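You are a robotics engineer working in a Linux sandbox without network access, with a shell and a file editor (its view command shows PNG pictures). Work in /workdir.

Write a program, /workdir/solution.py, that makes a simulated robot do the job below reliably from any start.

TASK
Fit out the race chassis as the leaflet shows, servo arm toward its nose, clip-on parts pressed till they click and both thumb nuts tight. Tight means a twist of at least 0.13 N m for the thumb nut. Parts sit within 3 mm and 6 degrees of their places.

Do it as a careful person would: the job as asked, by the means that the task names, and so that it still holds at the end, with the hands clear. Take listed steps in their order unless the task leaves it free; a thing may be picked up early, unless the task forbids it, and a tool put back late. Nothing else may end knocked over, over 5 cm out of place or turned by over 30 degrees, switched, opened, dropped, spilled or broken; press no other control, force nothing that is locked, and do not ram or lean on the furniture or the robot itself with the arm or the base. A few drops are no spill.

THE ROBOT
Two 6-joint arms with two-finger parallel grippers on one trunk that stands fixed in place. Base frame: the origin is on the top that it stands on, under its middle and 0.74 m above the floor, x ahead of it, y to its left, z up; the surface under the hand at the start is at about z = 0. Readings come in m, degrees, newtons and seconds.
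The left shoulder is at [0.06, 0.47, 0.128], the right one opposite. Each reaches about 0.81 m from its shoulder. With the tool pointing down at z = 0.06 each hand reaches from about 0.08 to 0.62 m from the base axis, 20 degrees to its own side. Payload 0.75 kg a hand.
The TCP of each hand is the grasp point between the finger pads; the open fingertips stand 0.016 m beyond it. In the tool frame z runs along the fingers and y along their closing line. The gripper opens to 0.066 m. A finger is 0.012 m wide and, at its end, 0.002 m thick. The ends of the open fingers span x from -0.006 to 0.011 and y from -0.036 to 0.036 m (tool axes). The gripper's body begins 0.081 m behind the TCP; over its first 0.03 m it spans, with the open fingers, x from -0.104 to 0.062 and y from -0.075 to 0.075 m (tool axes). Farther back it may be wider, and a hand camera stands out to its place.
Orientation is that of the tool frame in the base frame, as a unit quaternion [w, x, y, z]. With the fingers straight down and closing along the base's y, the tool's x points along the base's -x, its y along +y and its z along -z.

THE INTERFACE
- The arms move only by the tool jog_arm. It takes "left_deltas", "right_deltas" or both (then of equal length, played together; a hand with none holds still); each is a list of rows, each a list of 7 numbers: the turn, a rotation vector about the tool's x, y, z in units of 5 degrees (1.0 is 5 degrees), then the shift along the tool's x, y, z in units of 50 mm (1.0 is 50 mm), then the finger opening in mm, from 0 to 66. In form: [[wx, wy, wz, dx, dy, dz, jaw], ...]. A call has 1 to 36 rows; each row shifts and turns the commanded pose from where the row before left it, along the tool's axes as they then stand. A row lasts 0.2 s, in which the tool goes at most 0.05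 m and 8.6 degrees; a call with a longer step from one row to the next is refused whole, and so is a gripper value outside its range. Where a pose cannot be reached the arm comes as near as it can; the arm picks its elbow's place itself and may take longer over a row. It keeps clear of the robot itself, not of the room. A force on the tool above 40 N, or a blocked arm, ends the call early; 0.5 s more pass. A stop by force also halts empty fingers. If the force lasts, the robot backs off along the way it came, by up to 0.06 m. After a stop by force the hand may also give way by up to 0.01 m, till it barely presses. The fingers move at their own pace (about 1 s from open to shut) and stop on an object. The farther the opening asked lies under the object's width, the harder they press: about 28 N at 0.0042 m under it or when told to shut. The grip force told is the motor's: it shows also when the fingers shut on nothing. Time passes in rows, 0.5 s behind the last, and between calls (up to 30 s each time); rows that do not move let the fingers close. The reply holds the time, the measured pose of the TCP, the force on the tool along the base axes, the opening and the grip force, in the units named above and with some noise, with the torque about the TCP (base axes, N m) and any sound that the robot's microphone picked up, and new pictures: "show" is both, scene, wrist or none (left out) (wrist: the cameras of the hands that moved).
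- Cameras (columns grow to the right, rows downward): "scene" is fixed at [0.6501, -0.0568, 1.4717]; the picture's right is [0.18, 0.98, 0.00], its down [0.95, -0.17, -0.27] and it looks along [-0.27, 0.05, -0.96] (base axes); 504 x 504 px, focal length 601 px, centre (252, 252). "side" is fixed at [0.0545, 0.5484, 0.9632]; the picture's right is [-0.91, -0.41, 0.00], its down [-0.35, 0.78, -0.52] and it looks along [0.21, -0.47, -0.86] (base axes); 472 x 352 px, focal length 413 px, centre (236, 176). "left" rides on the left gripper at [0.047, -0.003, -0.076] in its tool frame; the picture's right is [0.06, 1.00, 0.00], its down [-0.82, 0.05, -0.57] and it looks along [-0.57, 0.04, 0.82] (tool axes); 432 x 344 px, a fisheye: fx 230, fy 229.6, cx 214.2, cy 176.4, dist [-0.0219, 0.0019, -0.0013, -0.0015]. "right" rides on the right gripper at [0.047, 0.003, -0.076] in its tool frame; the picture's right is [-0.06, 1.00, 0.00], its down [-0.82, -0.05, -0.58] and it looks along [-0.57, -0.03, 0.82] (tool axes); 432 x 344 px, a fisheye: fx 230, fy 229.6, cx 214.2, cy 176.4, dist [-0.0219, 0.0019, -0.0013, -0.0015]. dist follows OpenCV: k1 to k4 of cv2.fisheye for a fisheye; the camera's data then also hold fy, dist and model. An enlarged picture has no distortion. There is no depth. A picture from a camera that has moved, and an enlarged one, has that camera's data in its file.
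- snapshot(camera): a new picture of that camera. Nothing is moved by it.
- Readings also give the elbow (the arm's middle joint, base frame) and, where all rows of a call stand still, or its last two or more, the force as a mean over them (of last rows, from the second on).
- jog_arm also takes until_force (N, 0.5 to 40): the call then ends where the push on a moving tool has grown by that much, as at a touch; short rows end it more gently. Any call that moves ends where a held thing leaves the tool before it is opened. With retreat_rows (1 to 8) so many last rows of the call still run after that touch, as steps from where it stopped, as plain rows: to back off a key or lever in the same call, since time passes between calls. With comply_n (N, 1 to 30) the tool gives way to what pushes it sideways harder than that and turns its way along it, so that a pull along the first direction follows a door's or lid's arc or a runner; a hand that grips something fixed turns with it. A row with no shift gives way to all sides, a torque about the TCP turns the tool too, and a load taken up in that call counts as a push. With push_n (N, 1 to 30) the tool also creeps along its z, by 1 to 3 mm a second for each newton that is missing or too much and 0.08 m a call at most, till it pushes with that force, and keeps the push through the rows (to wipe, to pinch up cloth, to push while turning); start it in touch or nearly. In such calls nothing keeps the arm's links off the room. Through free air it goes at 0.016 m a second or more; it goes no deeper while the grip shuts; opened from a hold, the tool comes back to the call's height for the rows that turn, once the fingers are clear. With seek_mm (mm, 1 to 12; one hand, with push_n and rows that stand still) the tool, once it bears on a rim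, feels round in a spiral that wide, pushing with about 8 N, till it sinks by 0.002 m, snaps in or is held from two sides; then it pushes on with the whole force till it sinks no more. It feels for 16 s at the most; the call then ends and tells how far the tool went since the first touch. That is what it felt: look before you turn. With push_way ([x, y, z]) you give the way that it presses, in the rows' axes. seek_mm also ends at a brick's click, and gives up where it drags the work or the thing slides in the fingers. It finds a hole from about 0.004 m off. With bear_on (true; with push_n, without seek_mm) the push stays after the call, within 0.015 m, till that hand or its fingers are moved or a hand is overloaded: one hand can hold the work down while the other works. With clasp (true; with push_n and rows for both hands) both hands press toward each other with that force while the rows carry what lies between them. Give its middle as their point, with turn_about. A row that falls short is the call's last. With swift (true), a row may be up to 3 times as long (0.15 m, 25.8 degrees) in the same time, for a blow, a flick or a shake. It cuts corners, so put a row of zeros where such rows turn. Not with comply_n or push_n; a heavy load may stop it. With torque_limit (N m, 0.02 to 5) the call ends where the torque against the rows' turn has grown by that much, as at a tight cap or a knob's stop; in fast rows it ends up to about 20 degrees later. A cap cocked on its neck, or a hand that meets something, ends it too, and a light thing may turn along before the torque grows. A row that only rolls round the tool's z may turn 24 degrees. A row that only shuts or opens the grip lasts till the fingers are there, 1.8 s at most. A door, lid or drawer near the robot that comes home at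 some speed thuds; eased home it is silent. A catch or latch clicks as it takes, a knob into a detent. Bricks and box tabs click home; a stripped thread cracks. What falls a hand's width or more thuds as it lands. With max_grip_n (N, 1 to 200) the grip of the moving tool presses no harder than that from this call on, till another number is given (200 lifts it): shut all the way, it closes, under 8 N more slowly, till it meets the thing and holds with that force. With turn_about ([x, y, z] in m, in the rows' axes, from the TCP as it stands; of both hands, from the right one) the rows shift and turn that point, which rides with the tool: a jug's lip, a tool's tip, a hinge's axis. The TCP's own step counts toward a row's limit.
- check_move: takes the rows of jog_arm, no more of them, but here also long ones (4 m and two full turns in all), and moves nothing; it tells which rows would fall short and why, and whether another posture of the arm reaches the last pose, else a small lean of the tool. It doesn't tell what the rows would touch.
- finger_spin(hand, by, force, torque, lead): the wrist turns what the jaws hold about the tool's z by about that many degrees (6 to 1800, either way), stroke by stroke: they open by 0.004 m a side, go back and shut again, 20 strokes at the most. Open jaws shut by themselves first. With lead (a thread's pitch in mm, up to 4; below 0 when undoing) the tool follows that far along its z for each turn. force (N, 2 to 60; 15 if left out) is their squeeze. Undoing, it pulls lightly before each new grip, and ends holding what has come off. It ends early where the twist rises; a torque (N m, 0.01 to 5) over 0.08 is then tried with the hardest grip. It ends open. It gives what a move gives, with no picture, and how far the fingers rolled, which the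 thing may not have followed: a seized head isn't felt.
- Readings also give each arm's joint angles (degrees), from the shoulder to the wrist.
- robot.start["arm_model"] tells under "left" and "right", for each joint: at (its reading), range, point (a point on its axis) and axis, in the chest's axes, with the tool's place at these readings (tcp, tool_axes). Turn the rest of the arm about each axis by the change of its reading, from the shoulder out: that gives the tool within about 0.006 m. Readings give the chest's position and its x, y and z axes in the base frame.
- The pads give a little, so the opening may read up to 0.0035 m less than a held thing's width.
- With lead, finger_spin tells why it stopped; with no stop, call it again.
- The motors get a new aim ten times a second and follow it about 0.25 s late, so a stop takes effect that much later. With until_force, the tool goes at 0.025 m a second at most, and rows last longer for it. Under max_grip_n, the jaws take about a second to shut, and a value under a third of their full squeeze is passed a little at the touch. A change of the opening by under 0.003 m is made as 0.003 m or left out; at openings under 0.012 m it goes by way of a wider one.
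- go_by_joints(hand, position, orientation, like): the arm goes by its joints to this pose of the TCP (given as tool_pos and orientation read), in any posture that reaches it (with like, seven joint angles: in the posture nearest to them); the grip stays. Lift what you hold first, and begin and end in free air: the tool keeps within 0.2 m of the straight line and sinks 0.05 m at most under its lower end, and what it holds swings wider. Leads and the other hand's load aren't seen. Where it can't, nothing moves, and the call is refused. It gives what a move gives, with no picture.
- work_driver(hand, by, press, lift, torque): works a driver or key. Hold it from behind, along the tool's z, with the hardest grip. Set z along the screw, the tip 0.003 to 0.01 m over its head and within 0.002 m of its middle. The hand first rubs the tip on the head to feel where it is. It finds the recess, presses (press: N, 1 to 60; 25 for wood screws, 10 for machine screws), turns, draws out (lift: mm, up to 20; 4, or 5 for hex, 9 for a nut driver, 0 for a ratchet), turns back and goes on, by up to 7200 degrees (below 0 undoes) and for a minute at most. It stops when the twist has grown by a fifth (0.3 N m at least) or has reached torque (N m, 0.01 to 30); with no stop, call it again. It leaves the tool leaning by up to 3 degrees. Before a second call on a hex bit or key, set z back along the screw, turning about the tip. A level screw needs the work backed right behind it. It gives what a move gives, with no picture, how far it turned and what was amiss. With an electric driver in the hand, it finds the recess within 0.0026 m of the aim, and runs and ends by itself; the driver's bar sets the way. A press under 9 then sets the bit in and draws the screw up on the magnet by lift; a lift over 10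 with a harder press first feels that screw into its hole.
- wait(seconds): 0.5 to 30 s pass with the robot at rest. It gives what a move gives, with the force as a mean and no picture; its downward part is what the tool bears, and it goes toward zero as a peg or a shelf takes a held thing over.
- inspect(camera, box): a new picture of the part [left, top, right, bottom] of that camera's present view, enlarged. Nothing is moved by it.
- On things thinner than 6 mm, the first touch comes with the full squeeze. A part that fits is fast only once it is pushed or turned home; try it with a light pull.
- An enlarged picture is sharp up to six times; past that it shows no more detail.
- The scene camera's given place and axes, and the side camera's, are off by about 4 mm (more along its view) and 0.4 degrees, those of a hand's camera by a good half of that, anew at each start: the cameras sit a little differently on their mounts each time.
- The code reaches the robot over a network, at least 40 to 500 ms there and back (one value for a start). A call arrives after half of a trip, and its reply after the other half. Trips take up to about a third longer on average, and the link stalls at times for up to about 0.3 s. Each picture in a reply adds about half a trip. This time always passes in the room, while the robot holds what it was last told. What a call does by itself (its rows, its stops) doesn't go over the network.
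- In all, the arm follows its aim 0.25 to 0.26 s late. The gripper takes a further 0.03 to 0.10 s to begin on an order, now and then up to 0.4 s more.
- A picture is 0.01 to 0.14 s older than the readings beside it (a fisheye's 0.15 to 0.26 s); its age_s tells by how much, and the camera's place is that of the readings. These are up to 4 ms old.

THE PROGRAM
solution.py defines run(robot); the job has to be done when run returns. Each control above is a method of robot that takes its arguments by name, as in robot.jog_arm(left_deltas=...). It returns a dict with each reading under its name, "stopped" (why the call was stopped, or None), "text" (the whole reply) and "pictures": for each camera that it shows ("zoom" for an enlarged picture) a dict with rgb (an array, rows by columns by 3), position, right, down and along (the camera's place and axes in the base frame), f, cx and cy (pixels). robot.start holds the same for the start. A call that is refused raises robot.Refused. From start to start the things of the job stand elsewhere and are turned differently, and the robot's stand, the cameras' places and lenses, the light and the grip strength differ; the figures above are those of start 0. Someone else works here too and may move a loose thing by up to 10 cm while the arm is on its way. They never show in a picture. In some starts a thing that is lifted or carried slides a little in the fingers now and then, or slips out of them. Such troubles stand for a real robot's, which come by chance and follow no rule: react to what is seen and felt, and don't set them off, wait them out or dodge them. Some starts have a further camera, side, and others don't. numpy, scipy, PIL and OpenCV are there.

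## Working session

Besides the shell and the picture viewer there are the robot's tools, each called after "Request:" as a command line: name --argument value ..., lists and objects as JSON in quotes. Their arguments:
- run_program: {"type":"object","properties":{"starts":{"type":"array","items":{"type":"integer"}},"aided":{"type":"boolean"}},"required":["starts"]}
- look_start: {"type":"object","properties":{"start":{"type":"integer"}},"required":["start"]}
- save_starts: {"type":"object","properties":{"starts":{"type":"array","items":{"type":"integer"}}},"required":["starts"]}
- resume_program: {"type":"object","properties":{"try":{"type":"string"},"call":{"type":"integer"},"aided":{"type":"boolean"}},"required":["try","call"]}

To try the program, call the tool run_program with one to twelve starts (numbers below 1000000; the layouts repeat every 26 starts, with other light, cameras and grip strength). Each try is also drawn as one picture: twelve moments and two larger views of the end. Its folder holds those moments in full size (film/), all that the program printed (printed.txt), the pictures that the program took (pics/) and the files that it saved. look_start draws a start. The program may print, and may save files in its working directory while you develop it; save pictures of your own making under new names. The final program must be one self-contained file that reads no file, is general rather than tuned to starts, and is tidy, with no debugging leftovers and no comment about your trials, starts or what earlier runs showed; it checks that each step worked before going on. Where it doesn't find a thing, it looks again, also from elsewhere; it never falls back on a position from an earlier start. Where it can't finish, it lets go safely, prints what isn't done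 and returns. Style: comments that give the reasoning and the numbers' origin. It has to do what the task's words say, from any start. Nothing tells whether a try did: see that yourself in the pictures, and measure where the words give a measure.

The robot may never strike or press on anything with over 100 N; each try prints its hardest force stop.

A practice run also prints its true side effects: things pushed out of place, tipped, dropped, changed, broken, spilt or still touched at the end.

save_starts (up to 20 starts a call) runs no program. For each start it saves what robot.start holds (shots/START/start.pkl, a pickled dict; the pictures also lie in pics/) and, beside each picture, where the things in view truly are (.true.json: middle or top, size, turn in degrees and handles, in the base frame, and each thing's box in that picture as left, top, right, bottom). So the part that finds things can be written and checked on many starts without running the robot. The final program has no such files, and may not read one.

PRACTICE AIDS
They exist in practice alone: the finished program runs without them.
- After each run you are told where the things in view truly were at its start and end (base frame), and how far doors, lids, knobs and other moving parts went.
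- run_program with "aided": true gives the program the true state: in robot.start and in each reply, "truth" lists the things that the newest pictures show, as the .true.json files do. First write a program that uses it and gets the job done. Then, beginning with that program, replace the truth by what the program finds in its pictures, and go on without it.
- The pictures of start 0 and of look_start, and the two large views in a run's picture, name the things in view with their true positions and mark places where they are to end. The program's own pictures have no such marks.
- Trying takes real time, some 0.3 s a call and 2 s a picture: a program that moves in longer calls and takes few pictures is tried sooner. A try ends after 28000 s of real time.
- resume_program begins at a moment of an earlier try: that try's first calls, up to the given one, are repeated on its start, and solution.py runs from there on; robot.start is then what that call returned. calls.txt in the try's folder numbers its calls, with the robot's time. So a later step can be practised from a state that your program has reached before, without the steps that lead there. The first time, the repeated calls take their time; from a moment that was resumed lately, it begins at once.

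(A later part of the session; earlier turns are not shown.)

Request:
run_program --starts '[78,64,65,66,72,54,57,62,73,74]'

```text
start 78: the program ran to its end; ended at 2012 s after 936 calls; force stops 0; side effects: none; picture: runs/043_start78/film.png
truly, at the start (base frame, m): steering servo middle [0.256, 0.241, 0.028], turned 24.0 degrees; radio receiver middle [0.285, 0.315, 0.014], turned -117.0 degrees; speed controller middle [0.524, 0.297, 0.016], turned -174.0 degrees; brushless motor middle [0.235, -0.381, 0.024], turned -88.0 degrees; race battery middle [0.251, -0.297, 0.019], turned -88.0 degrees; battery brace middle [0.449, -0.406, 0.014], turned 69.0 degrees; buggy wing middle [0.455, -0.309, 0.02], turned 99.0 degrees; servo arm middle [0.451, 0.238, 0.013], turned -45.0 degrees; receiver cover middle [0.275, 0.388, 0.016], turned 85.0 degrees; cooling fan middle [0.462, 0.385, 0.012], turned 95.0 degrees; heat sink middle [0.331, -0.398, 0.022], turned 128.0 degrees; thumb nut middle [0.511, 0.247, 0.013], turned -73.0 degrees; thumb nut middle [0.438, 0.295, 0.013], turned -30.0 degrees; wing clamp middle [0.363, 0.274, 0.013], turned -139.0 degrees; race chassis middle [0.375, -0.015, 0.052], turned -90.0 degrees; set-up jig middle [0.375, -0.004, 0.007], turned -90.0 degrees
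truly, at the end (base frame, m): steering servo middle [0.375, 0.097, 0.05], turned -90.0 degrees; radio receiver middle [0.345, 0.054, 0.036], turned -90.0 degrees; speed controller middle [0.403, 0.053, 0.039], turned -90.0 degrees; brushless motor middle [0.367, -0.077, 0.046], turned -90.0 degrees; race battery middle [0.374, -0.015, 0.041], turned -90.0 degrees; battery brace middle [0.375, -0.016, 0.06], turned 90.0 degrees; buggy wing middle [0.374, -0.204, 0.101], turned -90.0 degrees; servo arm middle [0.385, 0.105, 0.074], turned -90.0 degrees; receiver cover middle [0.345, 0.053, 0.039], turned 90.0 degrees; cooling fan middle [0.403, 0.053, 0.053], turned 90.0 degrees; heat sink middle [0.374, -0.077, 0.055], turned 90.0 degrees; thumb nut middle [0.434, -0.015, 0.063], turned -169.0 degrees; thumb nut middle [0.314, -0.015, 0.063], turned -140.0 degrees; wing clamp middle [0.374, -0.191, 0.097], turned 90.0 degrees; sensor plug middle [0.284, 0.485, 0.006], turned 90.0 degrees; sensor plug middle [0.284, 0.527, 0.006], turned 90.0 degrees
The chassis is fitted out.
cpu 141 calls 937

start 64: the program ran to its end; ended at 1942 s after 952 calls; force stops 0; side effects: none; picture: runs/043_start64/film.png
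truly, at the start (base frame, m): steering servo middle [0.289, 0.275, 0.028], turned 113.0 degrees; radio receiver middle [0.298, 0.225, 0.014], turned -89.0 degrees; speed controller middle [0.458, 0.139, 0.017], turned -15.0 degrees; brushless motor middle [0.248, -0.633, 0.018], turned -83.0 degrees; race battery middle [0.35, -0.506, 0.019], turned -58.0 degrees; battery brace middle [0.573, -0.52, 0.01], turned -26.0 degrees; buggy wing middle [0.352, -0.395, 0.02], turned -72.0 degrees; servo arm middle [0.378, 0.158, 0.013], turned -89.0 degrees; receiver cover middle [0.296, 0.127, 0.017], turned 84.0 degrees; cooling fan middle [0.369, 0.234, 0.012], turned 55.0 degrees; heat sink middle [0.482, -0.455, 0.022], turned 177.0 degrees; thumb nut middle [0.525, 0.175, 0.013], turned -137.0 degrees; thumb nut middle [0.367, 0.109, 0.008], turned 93.0 degrees; wing clamp middle [0.45, 0.241, 0.013], turned -134.0 degrees; race chassis middle [0.375, -0.115, 0.052], turned -90.0 degrees; set-up jig middle [0.375, -0.104, 0.007], turned -90.0 degrees
truly, at the end (base frame, m): steering servo middle [0.374, -0.003, 0.05], turned -90.0 degrees; radio receiver middle [0.346, -0.047, 0.036], turned -90.0 degrees; speed controller middle [0.403, -0.047, 0.039], turned -90.0 degrees; brushless motor middle [0.368, -0.177, 0.046], turned -90.0 degrees; race battery middle [0.374, -0.116, 0.041], turned -90.0 degrees; battery brace middle [0.374, -0.115, 0.06], turned -90.0 degrees; buggy wing middle [0.374, -0.304, 0.101], turned -90.0 degrees; servo arm middle [0.384, 0.005, 0.074], turned -91.0 degrees; receiver cover middle [0.345, -0.047, 0.039], turned 89.0 degrees; cooling fan middle [0.403, -0.047, 0.053], turned 179.0 degrees; heat sink middle [0.374, -0.178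, 0.055], turned -89.0 degrees; thumb nut middle [0.434, -0.115, 0.063], turned -87.0 degrees; thumb nut middle [0.314, -0.115, 0.063], turned 52.0 degrees; wing clamp middle [0.374, -0.291, 0.097], turned -90.0 degrees; blue phase plug middle [0.282, 0.471, 0.006], turned 90.0 degrees; sensor plug middle [0.285, 0.427, 0.006], turned 90.0 degrees
fan: it isn't where it was; trying again
The chassis is fitted out.
cpu 142 calls 953

start 65: the program ran to its end; ended at 2027 s after 1026 calls; force stops 0; side effects: none; picture: runs/043_start65/film.png
truly, at the start (base frame, m): steering servo middle [0.211, 0.361, 0.028], turned -94.0 degrees; radio receiver middle [0.441, 0.469, 0.014], turned -84.0 degrees; speed controller middle [0.417, 0.372, 0.017], turned -63.0 degrees; brushless motor middle [0.234, -0.271, 0.024], turned -90.0 degrees; race battery middle [0.196, -0.19, 0.018], turned -75.0 degrees; battery brace middle [0.43, -0.304, 0.014], turned 35.0 degrees; buggy wing middle [0.411, -0.188, 0.02], turned -90.0 degrees; servo arm middle [0.251, 0.407, 0.013], turned -6.0 degrees; receiver cover middle [0.269, 0.457, 0.017], turned 24.0 degrees; cooling fan middle [0.481, 0.315, 0.006], turned 53.0 degrees; heat sink middle [0.312, -0.317, 0.019], turned 152.0 degrees; thumb nut middle [0.204, 0.481, 0.013], turned 102.0 degrees; thumb nut middle [0.253, 0.315, 0.009], turned -132.0 degrees; wing clamp middle [0.378, 0.453, 0.013], turned 88.0 degrees; race chassis middle [0.325, 0.085, 0.052], turned -90.0 degrees; radio parts board middle [0.317, 0.398, 0.003], turned -94.0 degrees
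truly, at the end (base frame, m): steering servo middle [0.325, 0.199, 0.05], turned -90.0 degrees; radio receiver middle [0.297, 0.156, 0.036], turned -90.0 degrees; speed controller middle [0.354, 0.155, 0.039], turned -90.0 degrees; brushless motor middle [0.318, 0.025, 0.046], turned -90.0 degrees; race battery middle [0.325, 0.088, 0.041], turned -90.0 degrees; battery brace middle [0.325, 0.088, 0.06], turned 90.0 degrees; buggy wing middle [0.324, -0.101, 0.101], turned -90.0 degrees; servo arm middle [0.335, 0.207, 0.074], turned -91.0 degrees; receiver cover middle [0.297, 0.155, 0.039], turned -91.0 degrees; cooling fan middle [0.354, 0.155, 0.053], turned 90.0 degrees; heat sink middle [0.325, 0.025, 0.055], turned 89.0 degrees; thumb nut middle [0.265, 0.087, 0.063], turned 82.0 degrees; thumb nut middle [0.385, 0.087, 0.063], turned -50.0 degrees; wing clamp middle [0.325, -0.089, 0.097], turned -90.0 degrees; radio parts board middle [0.317, 0.398, 0.003], turned -94.0 degrees; sensor plug middle [0.235, 0.585, 0.006], turned 90.0 degrees
battery: stopped in row 5 (right hand): the held thing left the tool; the commanded pose is now the measured one; trying again
The chassis is fitted out.
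cpu 159 calls 1027

start 66: the program ran to its end; ended at 2086 s after 961 calls; force stops 0; side effects: none; picture: runs/043_start66/film.png
truly, at the start (base frame, m): steering servo middle [0.439, 0.367, 0.028], turned 141.0 degrees; radio receiver middle [0.217, 0.364, 0.014], turned -87.0 degrees; speed controller middle [0.464, 0.274, 0.017], turned -48.0 degrees; brushless motor middle [0.264, -0.341, 0.024], turned -93.0 degrees; race battery middle [0.235, -0.249, 0.019], turned 36.0 degrees; battery brace middle [0.495, -0.372, 0.014], turned 174.0 degrees; buggy wing middle [0.45, -0.256, 0.02], turned 87.0 degrees; servo arm middle [0.269, 0.263, 0.013], turned -56.0 degrees; receiver cover middle [0.283, 0.37, 0.017], turned -87.0 degrees; cooling fan middle [0.368, 0.432, 0.01], turned -159.0 degrees; heat sink middle [0.355, -0.318, 0.022], turned 163.0 degrees; thumb nut middle [0.219, 0.424, 0.008], turned 52.0 degrees; thumb nut middle [0.318, 0.279, 0.013], turned 18.0 degrees; wing clamp middle [0.437, 0.448, 0.008], turned 84.0 degrees; race chassis middle [0.325, 0.035, 0.052], turned -90.0 degrees; set-up jig middle [0.325, 0.046, 0.007], turned -90.0 degrees
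truly, at the end (base frame, m): steering servo middle [0.325, 0.149, 0.05], turned -90.0 degrees; radio receiver middle [0.296, 0.105, 0.036], turned -90.0 degrees; speed controller middle [0.353, 0.105, 0.039], turned 90.0 degrees; brushless motor middle [0.318, -0.025, 0.046], turned -90.0 degrees; race battery middle [0.324, 0.036, 0.041], turned -90.0 degrees; battery brace middle [0.324, 0.037, 0.06], turned -90.0 degrees; buggy wing middle [0.324, -0.152, 0.101], turned -90.0 degrees; servo arm middle [0.335, 0.157, 0.074], turned -90.0 degrees; receiver cover middle [0.295, 0.105, 0.039], turned -90.0 degrees; cooling fan middle [0.353, 0.105, 0.053], turned 90.0 degrees; heat sink middle [0.325, -0.026, 0.055], turned 90.0 degrees; thumb nut middle [0.265, 0.037, 0.063], turned -133.0 degrees; thumb nut middle [0.385, 0.037, 0.063], turned -57.0 degrees; wing clamp middle [0.325, -0.139, 0.097], turned -90.0 degrees; sensor plug middle [0.234, 0.535, 0.006], turned 90.0 degrees; sensor plug middle [0.234, 0.577, 0.006], turned 90.0 degrees
fan: it isn't where it was; trying again
nut: out of reach; trying again
nut: out of reach; trying again
The chassis is fitted out.
cpu 194 calls 962

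start 72: the program ran to its end; ended at 1847 s after 937 calls; force stops 0; side effects: none; picture: runs/043_start72/film.png
truly, at the start (base frame, m): steering servo middle [0.27, 0.365, 0.028], turned -79.0 degrees; radio receiver middle [0.266, 0.43, 0.014], turned -11.0 degrees; speed controller middle [0.353, 0.378, 0.017], turned -55.0 degrees; brushless motor middle [0.276, -0.303, 0.024], turned -84.0 degrees; race battery middle [0.278, -0.218, 0.019], turned -144.0 degrees; battery brace middle [0.466, -0.314, 0.014], turned 113.0 degrees; buggy wing middle [0.477, -0.224, 0.02], turned 106.0 degrees; servo arm middle [0.49, 0.487, 0.013], turned -9.0 degrees; receiver cover middle [0.351, 0.455, 0.017], turned 62.0 degrees; cooling fan middle [0.451, 0.381, 0.012], turned -107.0 degrees; heat sink middle [0.35, -0.319, 0.022], turned -35.0 degrees; thumb nut middle [0.53, 0.335, 0.007], turned 157.0 degrees; thumb nut middle [0.399, 0.483, 0.013], turned -62.0 degrees; wing clamp middle [0.437, 0.424, 0.013], turned -85.0 degrees; race chassis middle [0.375, 0.085, 0.052], turned -90.0 degrees; set-up jig middle [0.375, 0.096, 0.007], turned -90.0 degrees
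truly, at the end (base frame, m): steering servo middle [0.374, 0.198, 0.05], turned -90.0 degrees; radio receiver middle [0.346, 0.154, 0.036], turned -90.0 degrees; speed controller middle [0.403, 0.154, 0.039], turned 90.0 degrees; brushless motor middle [0.367, 0.024, 0.046], turned -90.0 degrees; race battery middle [0.374, 0.086, 0.041], turned -90.0 degrees; battery brace middle [0.375, 0.085, 0.06], turned 90.0 degrees; buggy wing middle [0.375, -0.103, 0.101], turned -90.0 degrees; servo arm middle [0.385, 0.206, 0.074], turned -91.0 degrees; receiver cover middle [0.345, 0.154, 0.039], turned 91.0 degrees; cooling fan middle [0.403, 0.154, 0.053], turned 180.0 degrees; heat sink middle [0.374, 0.024, 0.055], turned 90.0 degrees; thumb nut middle [0.434, 0.086, 0.063], turned -163.0 degrees; thumb nut middle [0.314, 0.086, 0.063], turned 151.0 degrees; wing clamp middle [0.374, -0.09, 0.097], turned -90.0 degrees; sensor plug middle [0.285, 0.585, 0.006], turned 90.0 degrees; radio parts board middle [0.363, 0.428, 0.003], turned -79.0 degrees
The chassis is fitted out.
cpu 249 calls 938

start 54: the program ran to its end; ended at 2261 s after 1022 calls; force stops 0; side effects: none; picture: runs/043_start54/film.png
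truly, at the start (base frame, m): steering servo middle [0.231, 0.255, 0.028], turned -95.0 degrees; radio receiver middle [0.231, 0.213, 0.012], turned -167.0 degrees; speed controller middle [0.383, 0.245, 0.017], turned 162.0 degrees; brushless motor middle [0.212, -0.372, 0.024], turned -89.0 degrees; race battery middle [0.246, -0.269, 0.019], turned -92.0 degrees; battery brace middle [0.352, -0.402, 0.014], turned -163.0 degrees; buggy wing middle [0.387, -0.287, 0.02], turned -89.0 degrees; servo arm middle [0.486, 0.255, 0.006], turned -90.0 degrees; receiver cover middle [0.299, 0.384, 0.015], turned -129.0 degrees; cooling fan middle [0.366, 0.322, 0.012], turned -95.0 degrees; heat sink middle [0.413, -0.413, 0.019], turned -107.0 degrees; thumb nut middle [0.418, 0.315, 0.013], turned 12.0 degrees; thumb nut middle [0.327, 0.247, 0.013], turned 90.0 degrees; wing clamp middle [0.468, 0.334, 0.013], turned -148.0 degrees; race chassis middle [0.325, -0.015, 0.052], turned -90.0 degrees; set-up jig middle [0.325, -0.004, 0.007], turned -90.0 degrees
truly, at the end (base frame, m): steering servo middle [0.325, 0.099, 0.05], turned -90.0 degrees; radio receiver middle [0.296, 0.054, 0.036], turned -90.0 degrees; speed controller middle [0.354, 0.054, 0.039], turned -90.0 degrees; brushless motor middle [0.317, -0.075, 0.046], turned -90.0 degrees; race battery middle [0.324, -0.013, 0.041], turned -90.0 degrees; battery brace middle [0.324, -0.014, 0.06], turned -90.0 degrees; buggy wing middle [0.323, -0.202, 0.101], turned -90.0 degrees; servo arm middle [0.335, 0.107, 0.074], turned -90.0 degrees; receiver cover middle [0.296, 0.055, 0.039], turned 90.0 degrees; cooling fan middle [0.354, 0.054, 0.053], turned 90.0 degrees; heat sink middle [0.324, -0.075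, 0.055], turned 90.0 degrees; thumb nut middle [0.265, -0.013, 0.063], turned -63.0 degrees; thumb nut middle [0.385, -0.013, 0.063], turned 177.0 degrees; wing clamp middle [0.324, -0.189, 0.097], turned -90.0 degrees; sensor plug middle [0.235, 0.485, 0.006], turned 90.0 degrees; sensor plug middle [0.235, 0.527, 0.006], turned 90.0 degrees
speed controller: it isn't where it was; trying again
The chassis is fitted out.
cpu 229 calls 1023

start 57: the program ran to its end; ended at 2797 s after 1120 calls; force stops 0; side effects: none; picture: runs/043_start57/film.png
truly, at the start (base frame, m): steering servo middle [0.283, 0.318, 0.028], turned -123.0 degrees; radio receiver middle [0.263, 0.414, 0.014], turned 95.0 degrees; speed controller middle [0.388, 0.308, 0.017], turned 54.0 degrees; brushless motor middle [0.279, -0.323, 0.024], turned 94.0 degrees; race battery middle [0.243, -0.218, 0.018], turned 108.0 degrees; battery brace middle [0.429, -0.367, 0.013], turned -172.0 degrees; buggy wing middle [0.578, -0.283, 0.019], turned 146.0 degrees; servo arm middle [0.278, 0.251, 0.006], turned -14.0 degrees; receiver cover middle [0.332, 0.375, 0.017], turned -92.0 degrees; cooling fan middle [0.402, 0.374, 0.012], turned -92.0 degrees; heat sink middle [0.409, -0.253, 0.022], turned -14.0 degrees; thumb nut middle [0.523, 0.291, 0.009], turned 90.0 degrees; thumb nut middle [0.471, 0.34, 0.013], turned -92.0 degrees; wing clamp middle [0.479, 0.391, 0.013], turned -92.0 degrees; race chassis middle [0.375, 0.035, 0.052], turned -90.0 degrees; set-up jig middle [0.375, 0.046, 0.007], turned -90.0 degrees
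truly, at the end (base frame, m): steering servo middle [0.374, 0.149, 0.05], turned -91.0 degrees; radio receiver middle [0.346, 0.105, 0.036], turned -90.0 degrees; speed controller middle [0.404, 0.105, 0.039], turned 90.0 degrees; brushless motor middle [0.368, -0.025, 0.046], turned -90.0 degrees; race battery middle [0.374, 0.037, 0.041], turned -90.0 degrees; battery brace middle [0.375, 0.037, 0.06], turned -90.0 degrees; buggy wing middle [0.375, -0.152, 0.101], turned -90.0 degrees; servo arm middle [0.384, 0.157, 0.074], turned -91.0 degrees; receiver cover middle [0.346, 0.105, 0.039], turned 90.0 degrees; cooling fan middle [0.404, 0.105, 0.053], turned 90.0 degrees; heat sink middle [0.375, -0.025, 0.055], turned 90.0 degrees; thumb nut middle [0.435, 0.037, 0.063], turned -105.0 degrees; thumb nut middle [0.315, 0.037, 0.063], turned -9.0 degrees; wing clamp middle [0.375, -0.139, 0.097], turned -90.0 degrees; sensor plug middle [0.284, 0.535, 0.006], turned 90.0 degrees; sensor plug middle [0.284, 0.577, 0.006], turned 90.0 degrees
servo arm: stopped in row 4 (left hand): the held thing left the tool; the commanded pose is now the measured one; trying again
battery: it isn't where it was; trying again
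nut: it isn't where it was; trying again
The chassis is fitted out.
cpu 586 calls 1121

start 62: the program ran to its end; ended at 1952 s after 958 calls; force stops 0; side effects: none; picture: runs/043_start62/film.png
truly, at the start (base frame, m): steering servo middle [0.226, 0.339, 0.028], turned -100.0 degrees; radio receiver middle [0.215, 0.389, 0.014], turned 119.0 degrees; speed controller middle [0.354, 0.299, 0.017], turned 31.0 degrees; brushless motor middle [0.205, -0.322, 0.024], turned -92.0 degrees; race battery middle [0.218, -0.232, 0.019], turned 83.0 degrees; battery brace middle [0.369, -0.361, 0.014], turned 166.0 degrees; buggy wing middle [0.384, -0.244, 0.02], turned -92.0 degrees; servo arm middle [0.296, 0.331, 0.013], turned -100.0 degrees; receiver cover middle [0.296, 0.433, 0.017], turned 163.0 degrees; cooling fan middle [0.366, 0.394, 0.012], turned -100.0 degrees; heat sink middle [0.459, -0.388, 0.014], turned 177.0 degrees; thumb nut middle [0.45, 0.286, 0.013], turned -155.0 degrees; thumb nut middle [0.483, 0.385, 0.01], turned -90.0 degrees; wing clamp middle [0.421, 0.407, 0.013], turned 125.0 degrees; race chassis middle [0.325, 0.035, 0.052], turned -90.0 degrees; set-up jig middle [0.325, 0.046, 0.007], turned -90.0 degrees
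truly, at the end (base frame, m): steering servo middle [0.324, 0.149, 0.05], turned -90.0 degrees; radio receiver middle [0.296, 0.105, 0.036], turned -90.0 degrees; speed controller middle [0.354, 0.105, 0.039], turned 90.0 degrees; brushless motor middle [0.319, -0.025, 0.046], turned -90.0 degrees; race battery middle [0.324, 0.036, 0.041], turned -90.0 degrees; battery brace middle [0.324, 0.036, 0.06], turned 90.0 degrees; buggy wing middle [0.325, -0.152, 0.101], turned -90.0 degrees; servo arm middle [0.334, 0.157, 0.074], turned -90.0 degrees; receiver cover middle [0.296, 0.105, 0.039], turned 90.0 degrees; cooling fan middle [0.354, 0.105, 0.053], turned 180.0 degrees; heat sink middle [0.325, -0.025, 0.055], turned -90.0 degrees; thumb nut middle [0.385, 0.037, 0.063], turned 160.0 degrees; thumb nut middle [0.265, 0.037, 0.063], turned -97.0 degrees; wing clamp middle [0.325, -0.139, 0.097], turned -90.0 degrees; sensor plug middle [0.234, 0.535, 0.006], turned 90.0 degrees; sensor plug middle [0.234, 0.577, 0.006], turned 90.0 degrees
The chassis is fitted out.
cpu 152 calls 959

start 73: the program ran to its end; ended at 1760 s after 894 calls; force stops 0; side effects: none; picture: runs/043_start73/film.png
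truly, at the start (base frame, m): steering servo middle [0.282, 0.301, 0.028], turned -90.0 degrees; radio receiver middle [0.274, 0.374, 0.014], turned -90.0 degrees; speed controller middle [0.462, 0.289, 0.017], turned 91.0 degrees; brushless motor middle [0.36, -0.396, 0.021], turned -57.0 degrees; race battery middle [0.261, -0.248, 0.019], turned -92.0 degrees; battery brace middle [0.527, -0.371, 0.013], turned -95.0 degrees; buggy wing middle [0.419, -0.254, 0.02], turned -92.0 degrees; servo arm middle [0.48, 0.392, 0.013], turned 32.0 degrees; receiver cover middle [0.34, 0.377, 0.017], turned -90.0 degrees; cooling fan middle [0.426, 0.348, 0.012], turned 179.0 degrees; heat sink middle [0.393, -0.354, 0.022], turned 113.0 degrees; thumb nut middle [0.334, 0.433, 0.009], turned -15.0 degrees; thumb nut middle [0.277, 0.432, 0.009], turned 56.0 degrees; wing clamp middle [0.422, 0.435, 0.01], turned -93.0 degrees; race chassis middle [0.375, 0.035, 0.052], turned -90.0 degrees; set-up jig middle [0.375, 0.046, 0.007], turned -90.0 degrees
truly, at the end (base frame, m): steering servo middle [0.374, 0.146, 0.05], turned -90.0 degrees; radio receiver middle [0.345, 0.102, 0.036], turned -90.0 degrees; speed controller middle [0.403, 0.102, 0.039], turned 90.0 degrees; brushless motor middle [0.368, -0.029, 0.046], turned -90.0 degrees; race battery middle [0.374, 0.033, 0.041], turned -90.0 degrees; battery brace middle [0.374, 0.033, 0.06], turned -90.0 degrees; buggy wing middle [0.375, -0.155, 0.101], turned -90.0 degrees; servo arm middle [0.384, 0.154, 0.074], turned -90.0 degrees; receiver cover middle [0.345, 0.101, 0.039], turned 90.0 degrees; cooling fan middle [0.403, 0.102, 0.053], turned -90.0 degrees; heat sink middle [0.375, -0.029, 0.055], turned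 90.0 degrees; thumb nut middle [0.435, 0.034, 0.063], turned 179.0 degrees; thumb nut middle [0.315, 0.033, 0.063], turned -14.0 degrees; wing clamp middle [0.375, -0.143, 0.097], turned -90.0 degrees; sensor plug middle [0.284, 0.535, 0.006], turned 90.0 degrees; sensor plug middle [0.284, 0.577, 0.006], turned 90.0 degrees
The chassis is fitted out.
cpu 149 calls 895

start 74: the program ran to its end; ended at 1838 s after 926 calls; force stops 0; side effects: none; picture: runs/043_start74/film.png
truly, at the start (base frame, m): steering servo middle [0.265, 0.178, 0.028], turned -14.0 degrees; radio receiver middle [0.261, 0.279, 0.014], turned 104.0 degrees; speed controller middle [0.445, 0.157, 0.017], turned -180.0 degrees; brushless motor middle [0.24, -0.493, 0.024], turned -87.0 degrees; race battery middle [0.405, -0.505, 0.019], turned -3.0 degrees; battery brace middle [0.528, -0.503, 0.013], turned 75.0 degrees; buggy wing middle [0.412, -0.401, 0.02], turned -87.0 degrees; servo arm middle [0.338, 0.128, 0.013], turned 106.0 degrees; receiver cover middle [0.345, 0.217, 0.017], turned 54.0 degrees; cooling fan middle [0.463, 0.275, 0.01], turned -36.0 degrees; heat sink middle [0.332, -0.489, 0.022], turned -87.0 degrees; thumb nut middle [0.52, 0.115, 0.009], turned 148.0 degrees; thumb nut middle [0.501, 0.192, 0.013], turned -165.0 degrees; wing clamp middle [0.528, 0.25, 0.012], turned -133.0 degrees; race chassis middle [0.375, -0.115, 0.052], turned -90.0 degrees; radio parts board middle [0.382, 0.193, 0.003], turned -92.0 degrees
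truly, at the end (base frame, m): steering servo middle [0.374, -0.002, 0.05], turned -90.0 degrees; radio receiver middle [0.346, -0.047, 0.036], turned -90.0 degrees; speed controller middle [0.403, -0.046, 0.039], turned 90.0 degrees; brushless motor middle [0.368, -0.176, 0.046], turned -90.0 degrees; race battery middle [0.374, -0.115, 0.041], turned -90.0 degrees; battery brace middle [0.375, -0.114, 0.06], turned 90.0 degrees; buggy wing middle [0.374, -0.303, 0.101], turned -90.0 degrees; servo arm middle [0.384, 0.006, 0.074], turned -91.0 degrees; receiver cover middle [0.346, -0.046, 0.039], turned 90.0 degrees; cooling fan middle [0.403, -0.046, 0.053], turned 180.0 degrees; heat sink middle [0.374, -0.176, 0.055], turned 90.0 degrees; thumb nut middle [0.435, -0.115, 0.063], turned 29.0 degrees; thumb nut middle [0.315, -0.114, 0.063], turned -144.0 degrees; wing clamp middle [0.374, -0.29, 0.097], turned 90.0 degrees; blue phase plug middle [0.282, 0.471, 0.006], turned 90.0 degrees; sensor plug middle [0.284, 0.427, 0.006], turned 90.0 degrees
The chassis is fitted out.
cpu 139 calls 927
```

```bash
cd /workdir; ls; wc -l src/*; ls runs | tail -15
```

```text
armfit.py
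base0.py
build.py
ch0.pkl
ch1.pkl
ch2.pkl
data.py
dev.py
ed.py
fit_chassis.py
fit_parts.py
lg.sh
mkresume.py
p1.py
parts0.pkl
pics
plot.py
rec.py
replay.py
rl.py
runs
shots
showlog.py
solution.py
src
start0
states
sv.py
t1.py
t10.py
t11.py
t12.py
t13.py
t14.py
t15.py
t16.py
t17.py
t18.py
t19.py
t2.py
t20.py
t21.py
t22.py
t23.py
t24.py
t25.py
t26.py
t27.py
t3.py
t30.py
t31.py
t32.py
t33.py
t34.py
t35.py
t36.py
t37.py
t38.py
t4.py
t5.py
t6.py
t7.py
t8.py
t9.py
t_nut.py
t_plan.py
tools.py
wing.pkl
x1.py
x10.py
x2.py
x3.py
x4.py
x5.py
x6.py
x7.py
x8.py
x9.py
    74 src/a_geometry.py
   155 src/b_shapes.py
   185 src/c_models.py
   252 src/d_vision.py
   150 src/e_spotting.py
   334 src/f_arm.py
    45 src/g_calibration.py
   156 src/h_parts.py
   167 src/i_planning.py
   370 src/j_bench.py
   510 src/k_job.py
  2398 total
038_start3
039_start3
040_start3
041_start3
042_start3
043_start54
043_start57
043_start62
043_start64
043_start65
043_start66
043_start72
043_start73
043_start74
043_start78
```

```bash
cd /workdir; cat build.py rec.py; cat src/a_geometry.py src/b_shapes.py
```

```text
"""build.py [extras..] -> solution.py ; without extras the DEBUG lines are stripped (the final program)."""
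import sys,glob
def build(extra=None):
    s='\n\n\n'.join(open(f).read().strip('\n') for f in sorted(glob.glob('/workdir/src/*.py')))+'\n'
    if not extra: s=''.join(l for l in s.splitlines(True) if '# DEBUG' not in l).replace('\n\n\n    #','\n\n    #')
    for f in extra or []: s+='\n\n'+open(f).read()
    open('/workdir/solution.py','w').write(s)
if __name__=='__main__': build(sys.argv[1:])
import pickle,traceback,time
np.set_printoptions(precision=2,suppress=True,linewidth=200)
class Rec:
    def __init__(s,robot): s.r=robot;s.start=robot.start;s.Refused=robot.Refused;s.log=[('start',robot.start)];s.tag='';s.truth={};s.base=0;s.first=robot.start
    def __getattr__(s,n):
        def f(**k):
            try: r=getattr(s.r,n)(**k)
            except s.Refused as e: s.log.append((n,s.tag,k,str(e)));raise
            s.log.append((n,s.tag,k,r));return r
        return f
    def save(s): pickle.dump(s.log,open('log.pkl','wb'));pickle.dump(KEPT,open('kept.pkl','wb'))
def draw(p,shape,T,others,text,k=1.0):
    im=cv2.resize(p.rgb[...,::-1],None,fx=k,fy=k,interpolation=cv2.INTER_CUBIC)
    w=visible_edges(shape,T,p,others) if shape else []
    if len(w):
        e=Edges(shape,T,p,w,2.5);_,wt=e.match(np.zeros(len(w)),0.8);wt=wt/e.share
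        for u,g in zip(e.pixel,wt):
            cv2.circle(im,tuple(int(v) for v in np.round(((u+.5)*k-.5)*16)),12,(0,255,0) if g>.5 else (255,0,255),-1,cv2.LINE_AA,4)
    im=np.ascontiguousarray(im[::-1,::-1]);cv2.putText(im,text,(3,16),0,0.55,(0,0,255),2)
    return im
import builtins
NOTES=open('notes.txt','w',buffering=1)
def print(*a,**k): builtins.print(*a,**k);builtins.print(*a,file=NOTES)
def _note(self,*w): builtins.print(f'[{len(self.R.log)-1}]',*[round(float(x),2) if isinstance(x,float) else x for x in w],file=NOTES)
def _show(self,pictures,shape,T,others=(),tag=''):
    for i,p in enumerate(pictures):
        n=len(self.R.log)-len(pictures)+i
        cv2.imwrite(f'v{n:04d}{tag}.jpg',draw(p,shape,T,others,f'{n}'))
Job.note=_note;Job.show=_show
KEPT=[]
def _plain(x):
    if isinstance(x,Picture): return dict(rgb=x.rgb,f=x.f,cx=x.centre[0]+.5,cy=x.centre[1]+.5,frame=x.frame)
    if isinstance(x,(list,tuple)): return [_plain(v) for v in x]
    return x
def _keep(self,*a): KEPT.append([len(self.R.log)-1]+_plain(a))
Job.keep=_keep
def run(robot):
    R=Rec(robot);J=Job(R);J.R=R;t0=time.process_time()
    try: J.do()
    finally: R.save()
    print('cpu',round(time.process_time()-t0),'calls',len(R.log))
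import collections
import contextlib
import functools
import itertools
import math
import re

import cv2
import numpy as np
from scipy.spatial.transform import Rotation

# ----------------------------------------------------------------------------
# Poses: 4 x 4 matrices. Lengths are in mm and angles in degrees throughout.
# ----------------------------------------------------------------------------

X, Y, Z = np.eye(3)


def unit(v):
    v = np.asarray(v, float)
    return v / np.maximum(np.linalg.norm(v, axis=-1, keepdims=True), 1e-12)


def pose(rotation=None, place=(0, 0, 0)):
    T = np.eye(4)
    if rotation is not None:
        T[:3, :3] = rotation
    T[:3, 3] = place
    return T


def shift(x=0.0, y=0.0, z=0.0):
    return pose(place=(x, y, z))


def turn(vector):
    """The pose that turns about this vector by its length."""
    return pose(cv2.Rodrigues(np.radians(np.asarray(vector, float)))[0])


def turn_of(T):
    return Rotation.from_matrix(T[:3, :3]).as_rotvec(degrees=True)


def inv(T):
    return pose(T[:3, :3].T, -T[:3, :3].T @ T[:3, 3])


def apply(T, points):
    return np.asarray(points, float) @ T[:3, :3].T + T[:3, 3]


def nudge(T, step, about):
    """T, turned by step[:3] about a point and shifted by step[3:], both in outer axes."""
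    return shift(*(about + step[3:])) @ turn(step[:3]) @ shift(*-about) @ T


def gap(T, T0, point=(0, 0, 0)):
    """The step that takes T0 to T, about a point that is given in their own frame."""
    return np.r_[turn_of(T @ inv(T0)), apply(T, point) - apply(T0, point)]


def angle(a, b):
    return math.degrees(math.acos(np.clip(unit(a) @ unit(b), -1, 1)))


def wrap(degrees, period=360):
    return (degrees + period / 2) % period - period / 2


def length(v):
    return float(np.linalg.norm(v))


# ----------------------------------------------------------------------------
# Shapes: convex solids and flat marks, with points sampled along their edges.
# ----------------------------------------------------------------------------

def rect(x, y, corner=0.0, at=(0, 0)):
    """Outline of a rectangle, x by y, with rounded corners."""
    steps = (0, 22.5, 45, 67.5, 90) if corner else (45,)
    return np.array([[at[0] + sx * (x / 2 - corner) + corner * math.cos(math.radians(90 * k + a)),
                      at[1] + sy * (y / 2 - corner) + corner * math.sin(math.radians(90 * k + a))]
                     for k, (sx, sy) in enumerate([(1, 1), (-1, 1), (-1, -1), (1, -1)])
                     for a in steps])


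def disc(diameter, at=(0, 0), sides=24):
    a = (np.arange(sides) + 0.5) * 2 * np.pi / sides
    return np.c_[np.cos(a), np.sin(a)] * diameter / (1 + math.cos(np.pi / sides)) + at


def ring(outline, level, axis=2):
    """An outline laid across an axis: (x, y) across z, (y, z) across x, (x, z) across y."""
    return np.insert(np.asarray(outline, float), axis, level, axis=1)


class Solid:
    """The convex body between two rings of corners, grown by a rounding radius."""

    def __init__(self, low, high, colour, rounding=0.0, edges='ends sides'):
        self.colour, self.rounding, self.creased = colour, rounding, 'outline' not in edges
        self.corners = np.r_[low, high]
        middle = self.corners.mean(0)
        low2, high2 = np.roll(low, -1, 0), np.roll(high, -1, 0)
        self.faces = [low, high] + list(np.stack([low, low2, high2, high], 1))
        normals = unit([np.cross(f - f[0], np.roll(f, -1, 0) - f[0]).sum(0) for f in self.faces])
        anchors = np.array([f.mean(0) for f in self.faces])
        normals *= np.sign(((anchors - middle) * normals).sum(1))[:, None]
        self.planes = np.c_[normals, (normals * anchors).sum(1) + rounding]
        self.edges = []
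        for k, side in enumerate(normals[2:]):
            if 'ends' in edges or 'low' in edges:
                self.edges.append((low[k], low2[k], side, normals[0]))
            if 'ends' in edges or 'high' in edges:
                self.edges.append((high[k], high2[k], side, normals[1]))
            if 'sides' in edges:
                self.edges.append((low[k], high[k], side, normals[2:][k - 1]))


class Mark:
    """A flat patch on a face: a label, a stripe, the mouth of a hole."""

    def __init__(self, corners, normal, colour):
        self.colour, self.rounding, self.planes, self.creased = colour, 0.0, None, True
        self.corners = corners
        self.faces, self.normal = [corners], np.asarray(normal, float)
        self.edges = [(a, b, self.normal, self.normal)
                      for a, b in zip(corners, np.roll(corners, -1, 0))]


def prism(outline, low, high, colour, axis=2, edges='ends sides'):
    return Solid(ring(outline, low, axis), ring(outline, high, axis), colour, edges=edges)


def rod(diameter, low, high, colour, at=(0, 0), axis=2, edges='ends sides', tip=None):
    """A cylinder, or a cone if the diameter of its tip is given."""
    sides = 32 if diameter > 25 else 24 if diameter > 9 else 16
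    return Solid(ring(disc(diameter, at, sides), low, axis),
                 ring(disc(tip or diameter, at, sides), high, axis), colour, edges=edges)


def box(x, y, low, high, colour, at=(0, 0), rounding=0.0, edges='ends sides'):
    outline = rect(x - 2 * rounding, y - 2 * rounding, at=at)
    return Solid(ring(outline, low + rounding), ring(outline, high - rounding), colour,
                 rounding, edges)


def mark(outline, level, colour, axis=2, facing=1):
    return Mark(ring(outline, level, axis), np.eye(3)[axis] * facing, colour)


class Shape:
    """A rigid set of solids and marks."""

    def __init__(self, pieces, spacing=1.5):
        self.pieces = pieces
        self.solids = [p for p in pieces if p.planes is not None]
        self.planes = np.concatenate([s.planes for s in self.solids])
        self.first_plane = np.cumsum([0] + [len(s.planes) for s in self.solids[:-1]])
        # For lines of sight, a rounded solid counts as the largest sharp one that fits in it.
        self.cores = self.planes.astype(np.float32)
        self.cores[:, 3] -= np.concatenate([[0.43 * s.rounding] * len(s.planes) for s in self.solids])
        self.corners = np.concatenate([s.corners + s.rounding * np.sign(s.corners - s.corners.mean(0))
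                                       for s in self.solids])
        self.middle = (self.corners.min(0) + self.corners.max(0)) / 2
        self.radius = np.linalg.norm(self.corners - self.middle, axis=1).max()
        rows = []
        for index, piece in enumerate(pieces):
            centre = piece.corners.mean(0)
            for a, b, n1, n2 in piece.edges:
                count = self.samples_on(a, b, spacing)
                along = unit(b - a)
                out = (a + b) / 2 - centre if piece.planes is None else n1 + n2
                out = unit(out - along * (out @ along))
                share = min(1.0, length(b - a) / spacing)
                for t in (np.arange(count) + 0.5) / count:
                    rows.append(np.r_[a + t * (b - a), along, n1, n2, out,
                                      piece.rounding, share, index])
        rows = np.array(rows).reshape(-1, 18)
        self.point, self.along, self.n1, self.n2, self.out = np.split(rows[:, :15], 5, axis=1)
        self.rounding, self.share, self.piece = rows[:, 15], rows[:, 16], rows[:, 17].astype(int)
        self.is_mark = np.array([p.planes is None for p in pieces])[self.piece]
        self.colour = np.array([p.colour for p in pieces])[self.piece]
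        # Facets that meet at under 25 degrees stand for a round face, which has no crease.
        self.sharp = self.is_mark | ((self.n1 * self.n2).sum(1) < math.cos(math.radians(25)))
        self.sharp &= np.array([p.creased for p in pieces])[self.piece]

    @staticmethod
    def samples_on(a, b, spacing):
        return max(1, round(length(b - a) / spacing))

    def apart(self, T, U):
        """How far the shape's corners lie apart in two poses, at the most."""
        return np.linalg.norm(apply(T, self.corners) - apply(U, self.corners), axis=1).max()

    def spans(self, eye, points, grow=0.0):
        """Where the rays from eye (0) to points (1) enter and leave each solid."""
        planes = self.cores
        rate = (points - eye).astype(np.float32) @ planes[:, :3].T
        rate[np.abs(rate) < 1e-9] = 1e-9
        t = (planes[:, 3] + np.float32(grow) - planes[:, :3] @ eye.astype(np.float32)) / rate
        return (np.maximum.reduceat(np.where(rate < 0, t, 0), self.first_plane, axis=1),
                np.minimum.reduceat(np.where(rate > 0, t, 9), self.first_plane, axis=1))

    def hides(self, eye, points, grow=-0.15):
        enter, leave = self.spans(eye, points, grow)
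        return ((enter < leave) & (enter < 1)).any(1)

    def distance(self, points):
        """Distance of points from the shape; a little short of the truth off its edges."""
        over = points @ self.planes[:, :3].T - self.planes[:, 3]
        return np.maximum.reduceat(over, self.first_plane, axis=1).min(1)

    def edge_points(self, eye, which):
        """The chosen samples as seen from eye: place, outward way, is outline, faces the eye."""
        sight = unit(eye - self.point[which])
        out, along = self.out[which], self.along[which]
        c1, c2 = (self.n1[which] * sight).sum(1), (self.n2[which] * sight).sum(1)
        outline = (c1 > 0) != (c2 > 0)
        across = unit(np.cross(along, sight))
        across *= np.where((across * out).sum(1) < 0, -1, 1)[:, None]
        # The outline of a rounded edge lies where the line of sight grazes it.
        place = self.point[which] + self.rounding[which, None] * np.where(outline[:, None], across, out)
        # A crease next to a face that is seen edge-on can't be told from the outline.
        crease = self.sharp[which] & (np.minimum(c1, c2) > 0.12)
        return place, across, outline, outline | crease
```

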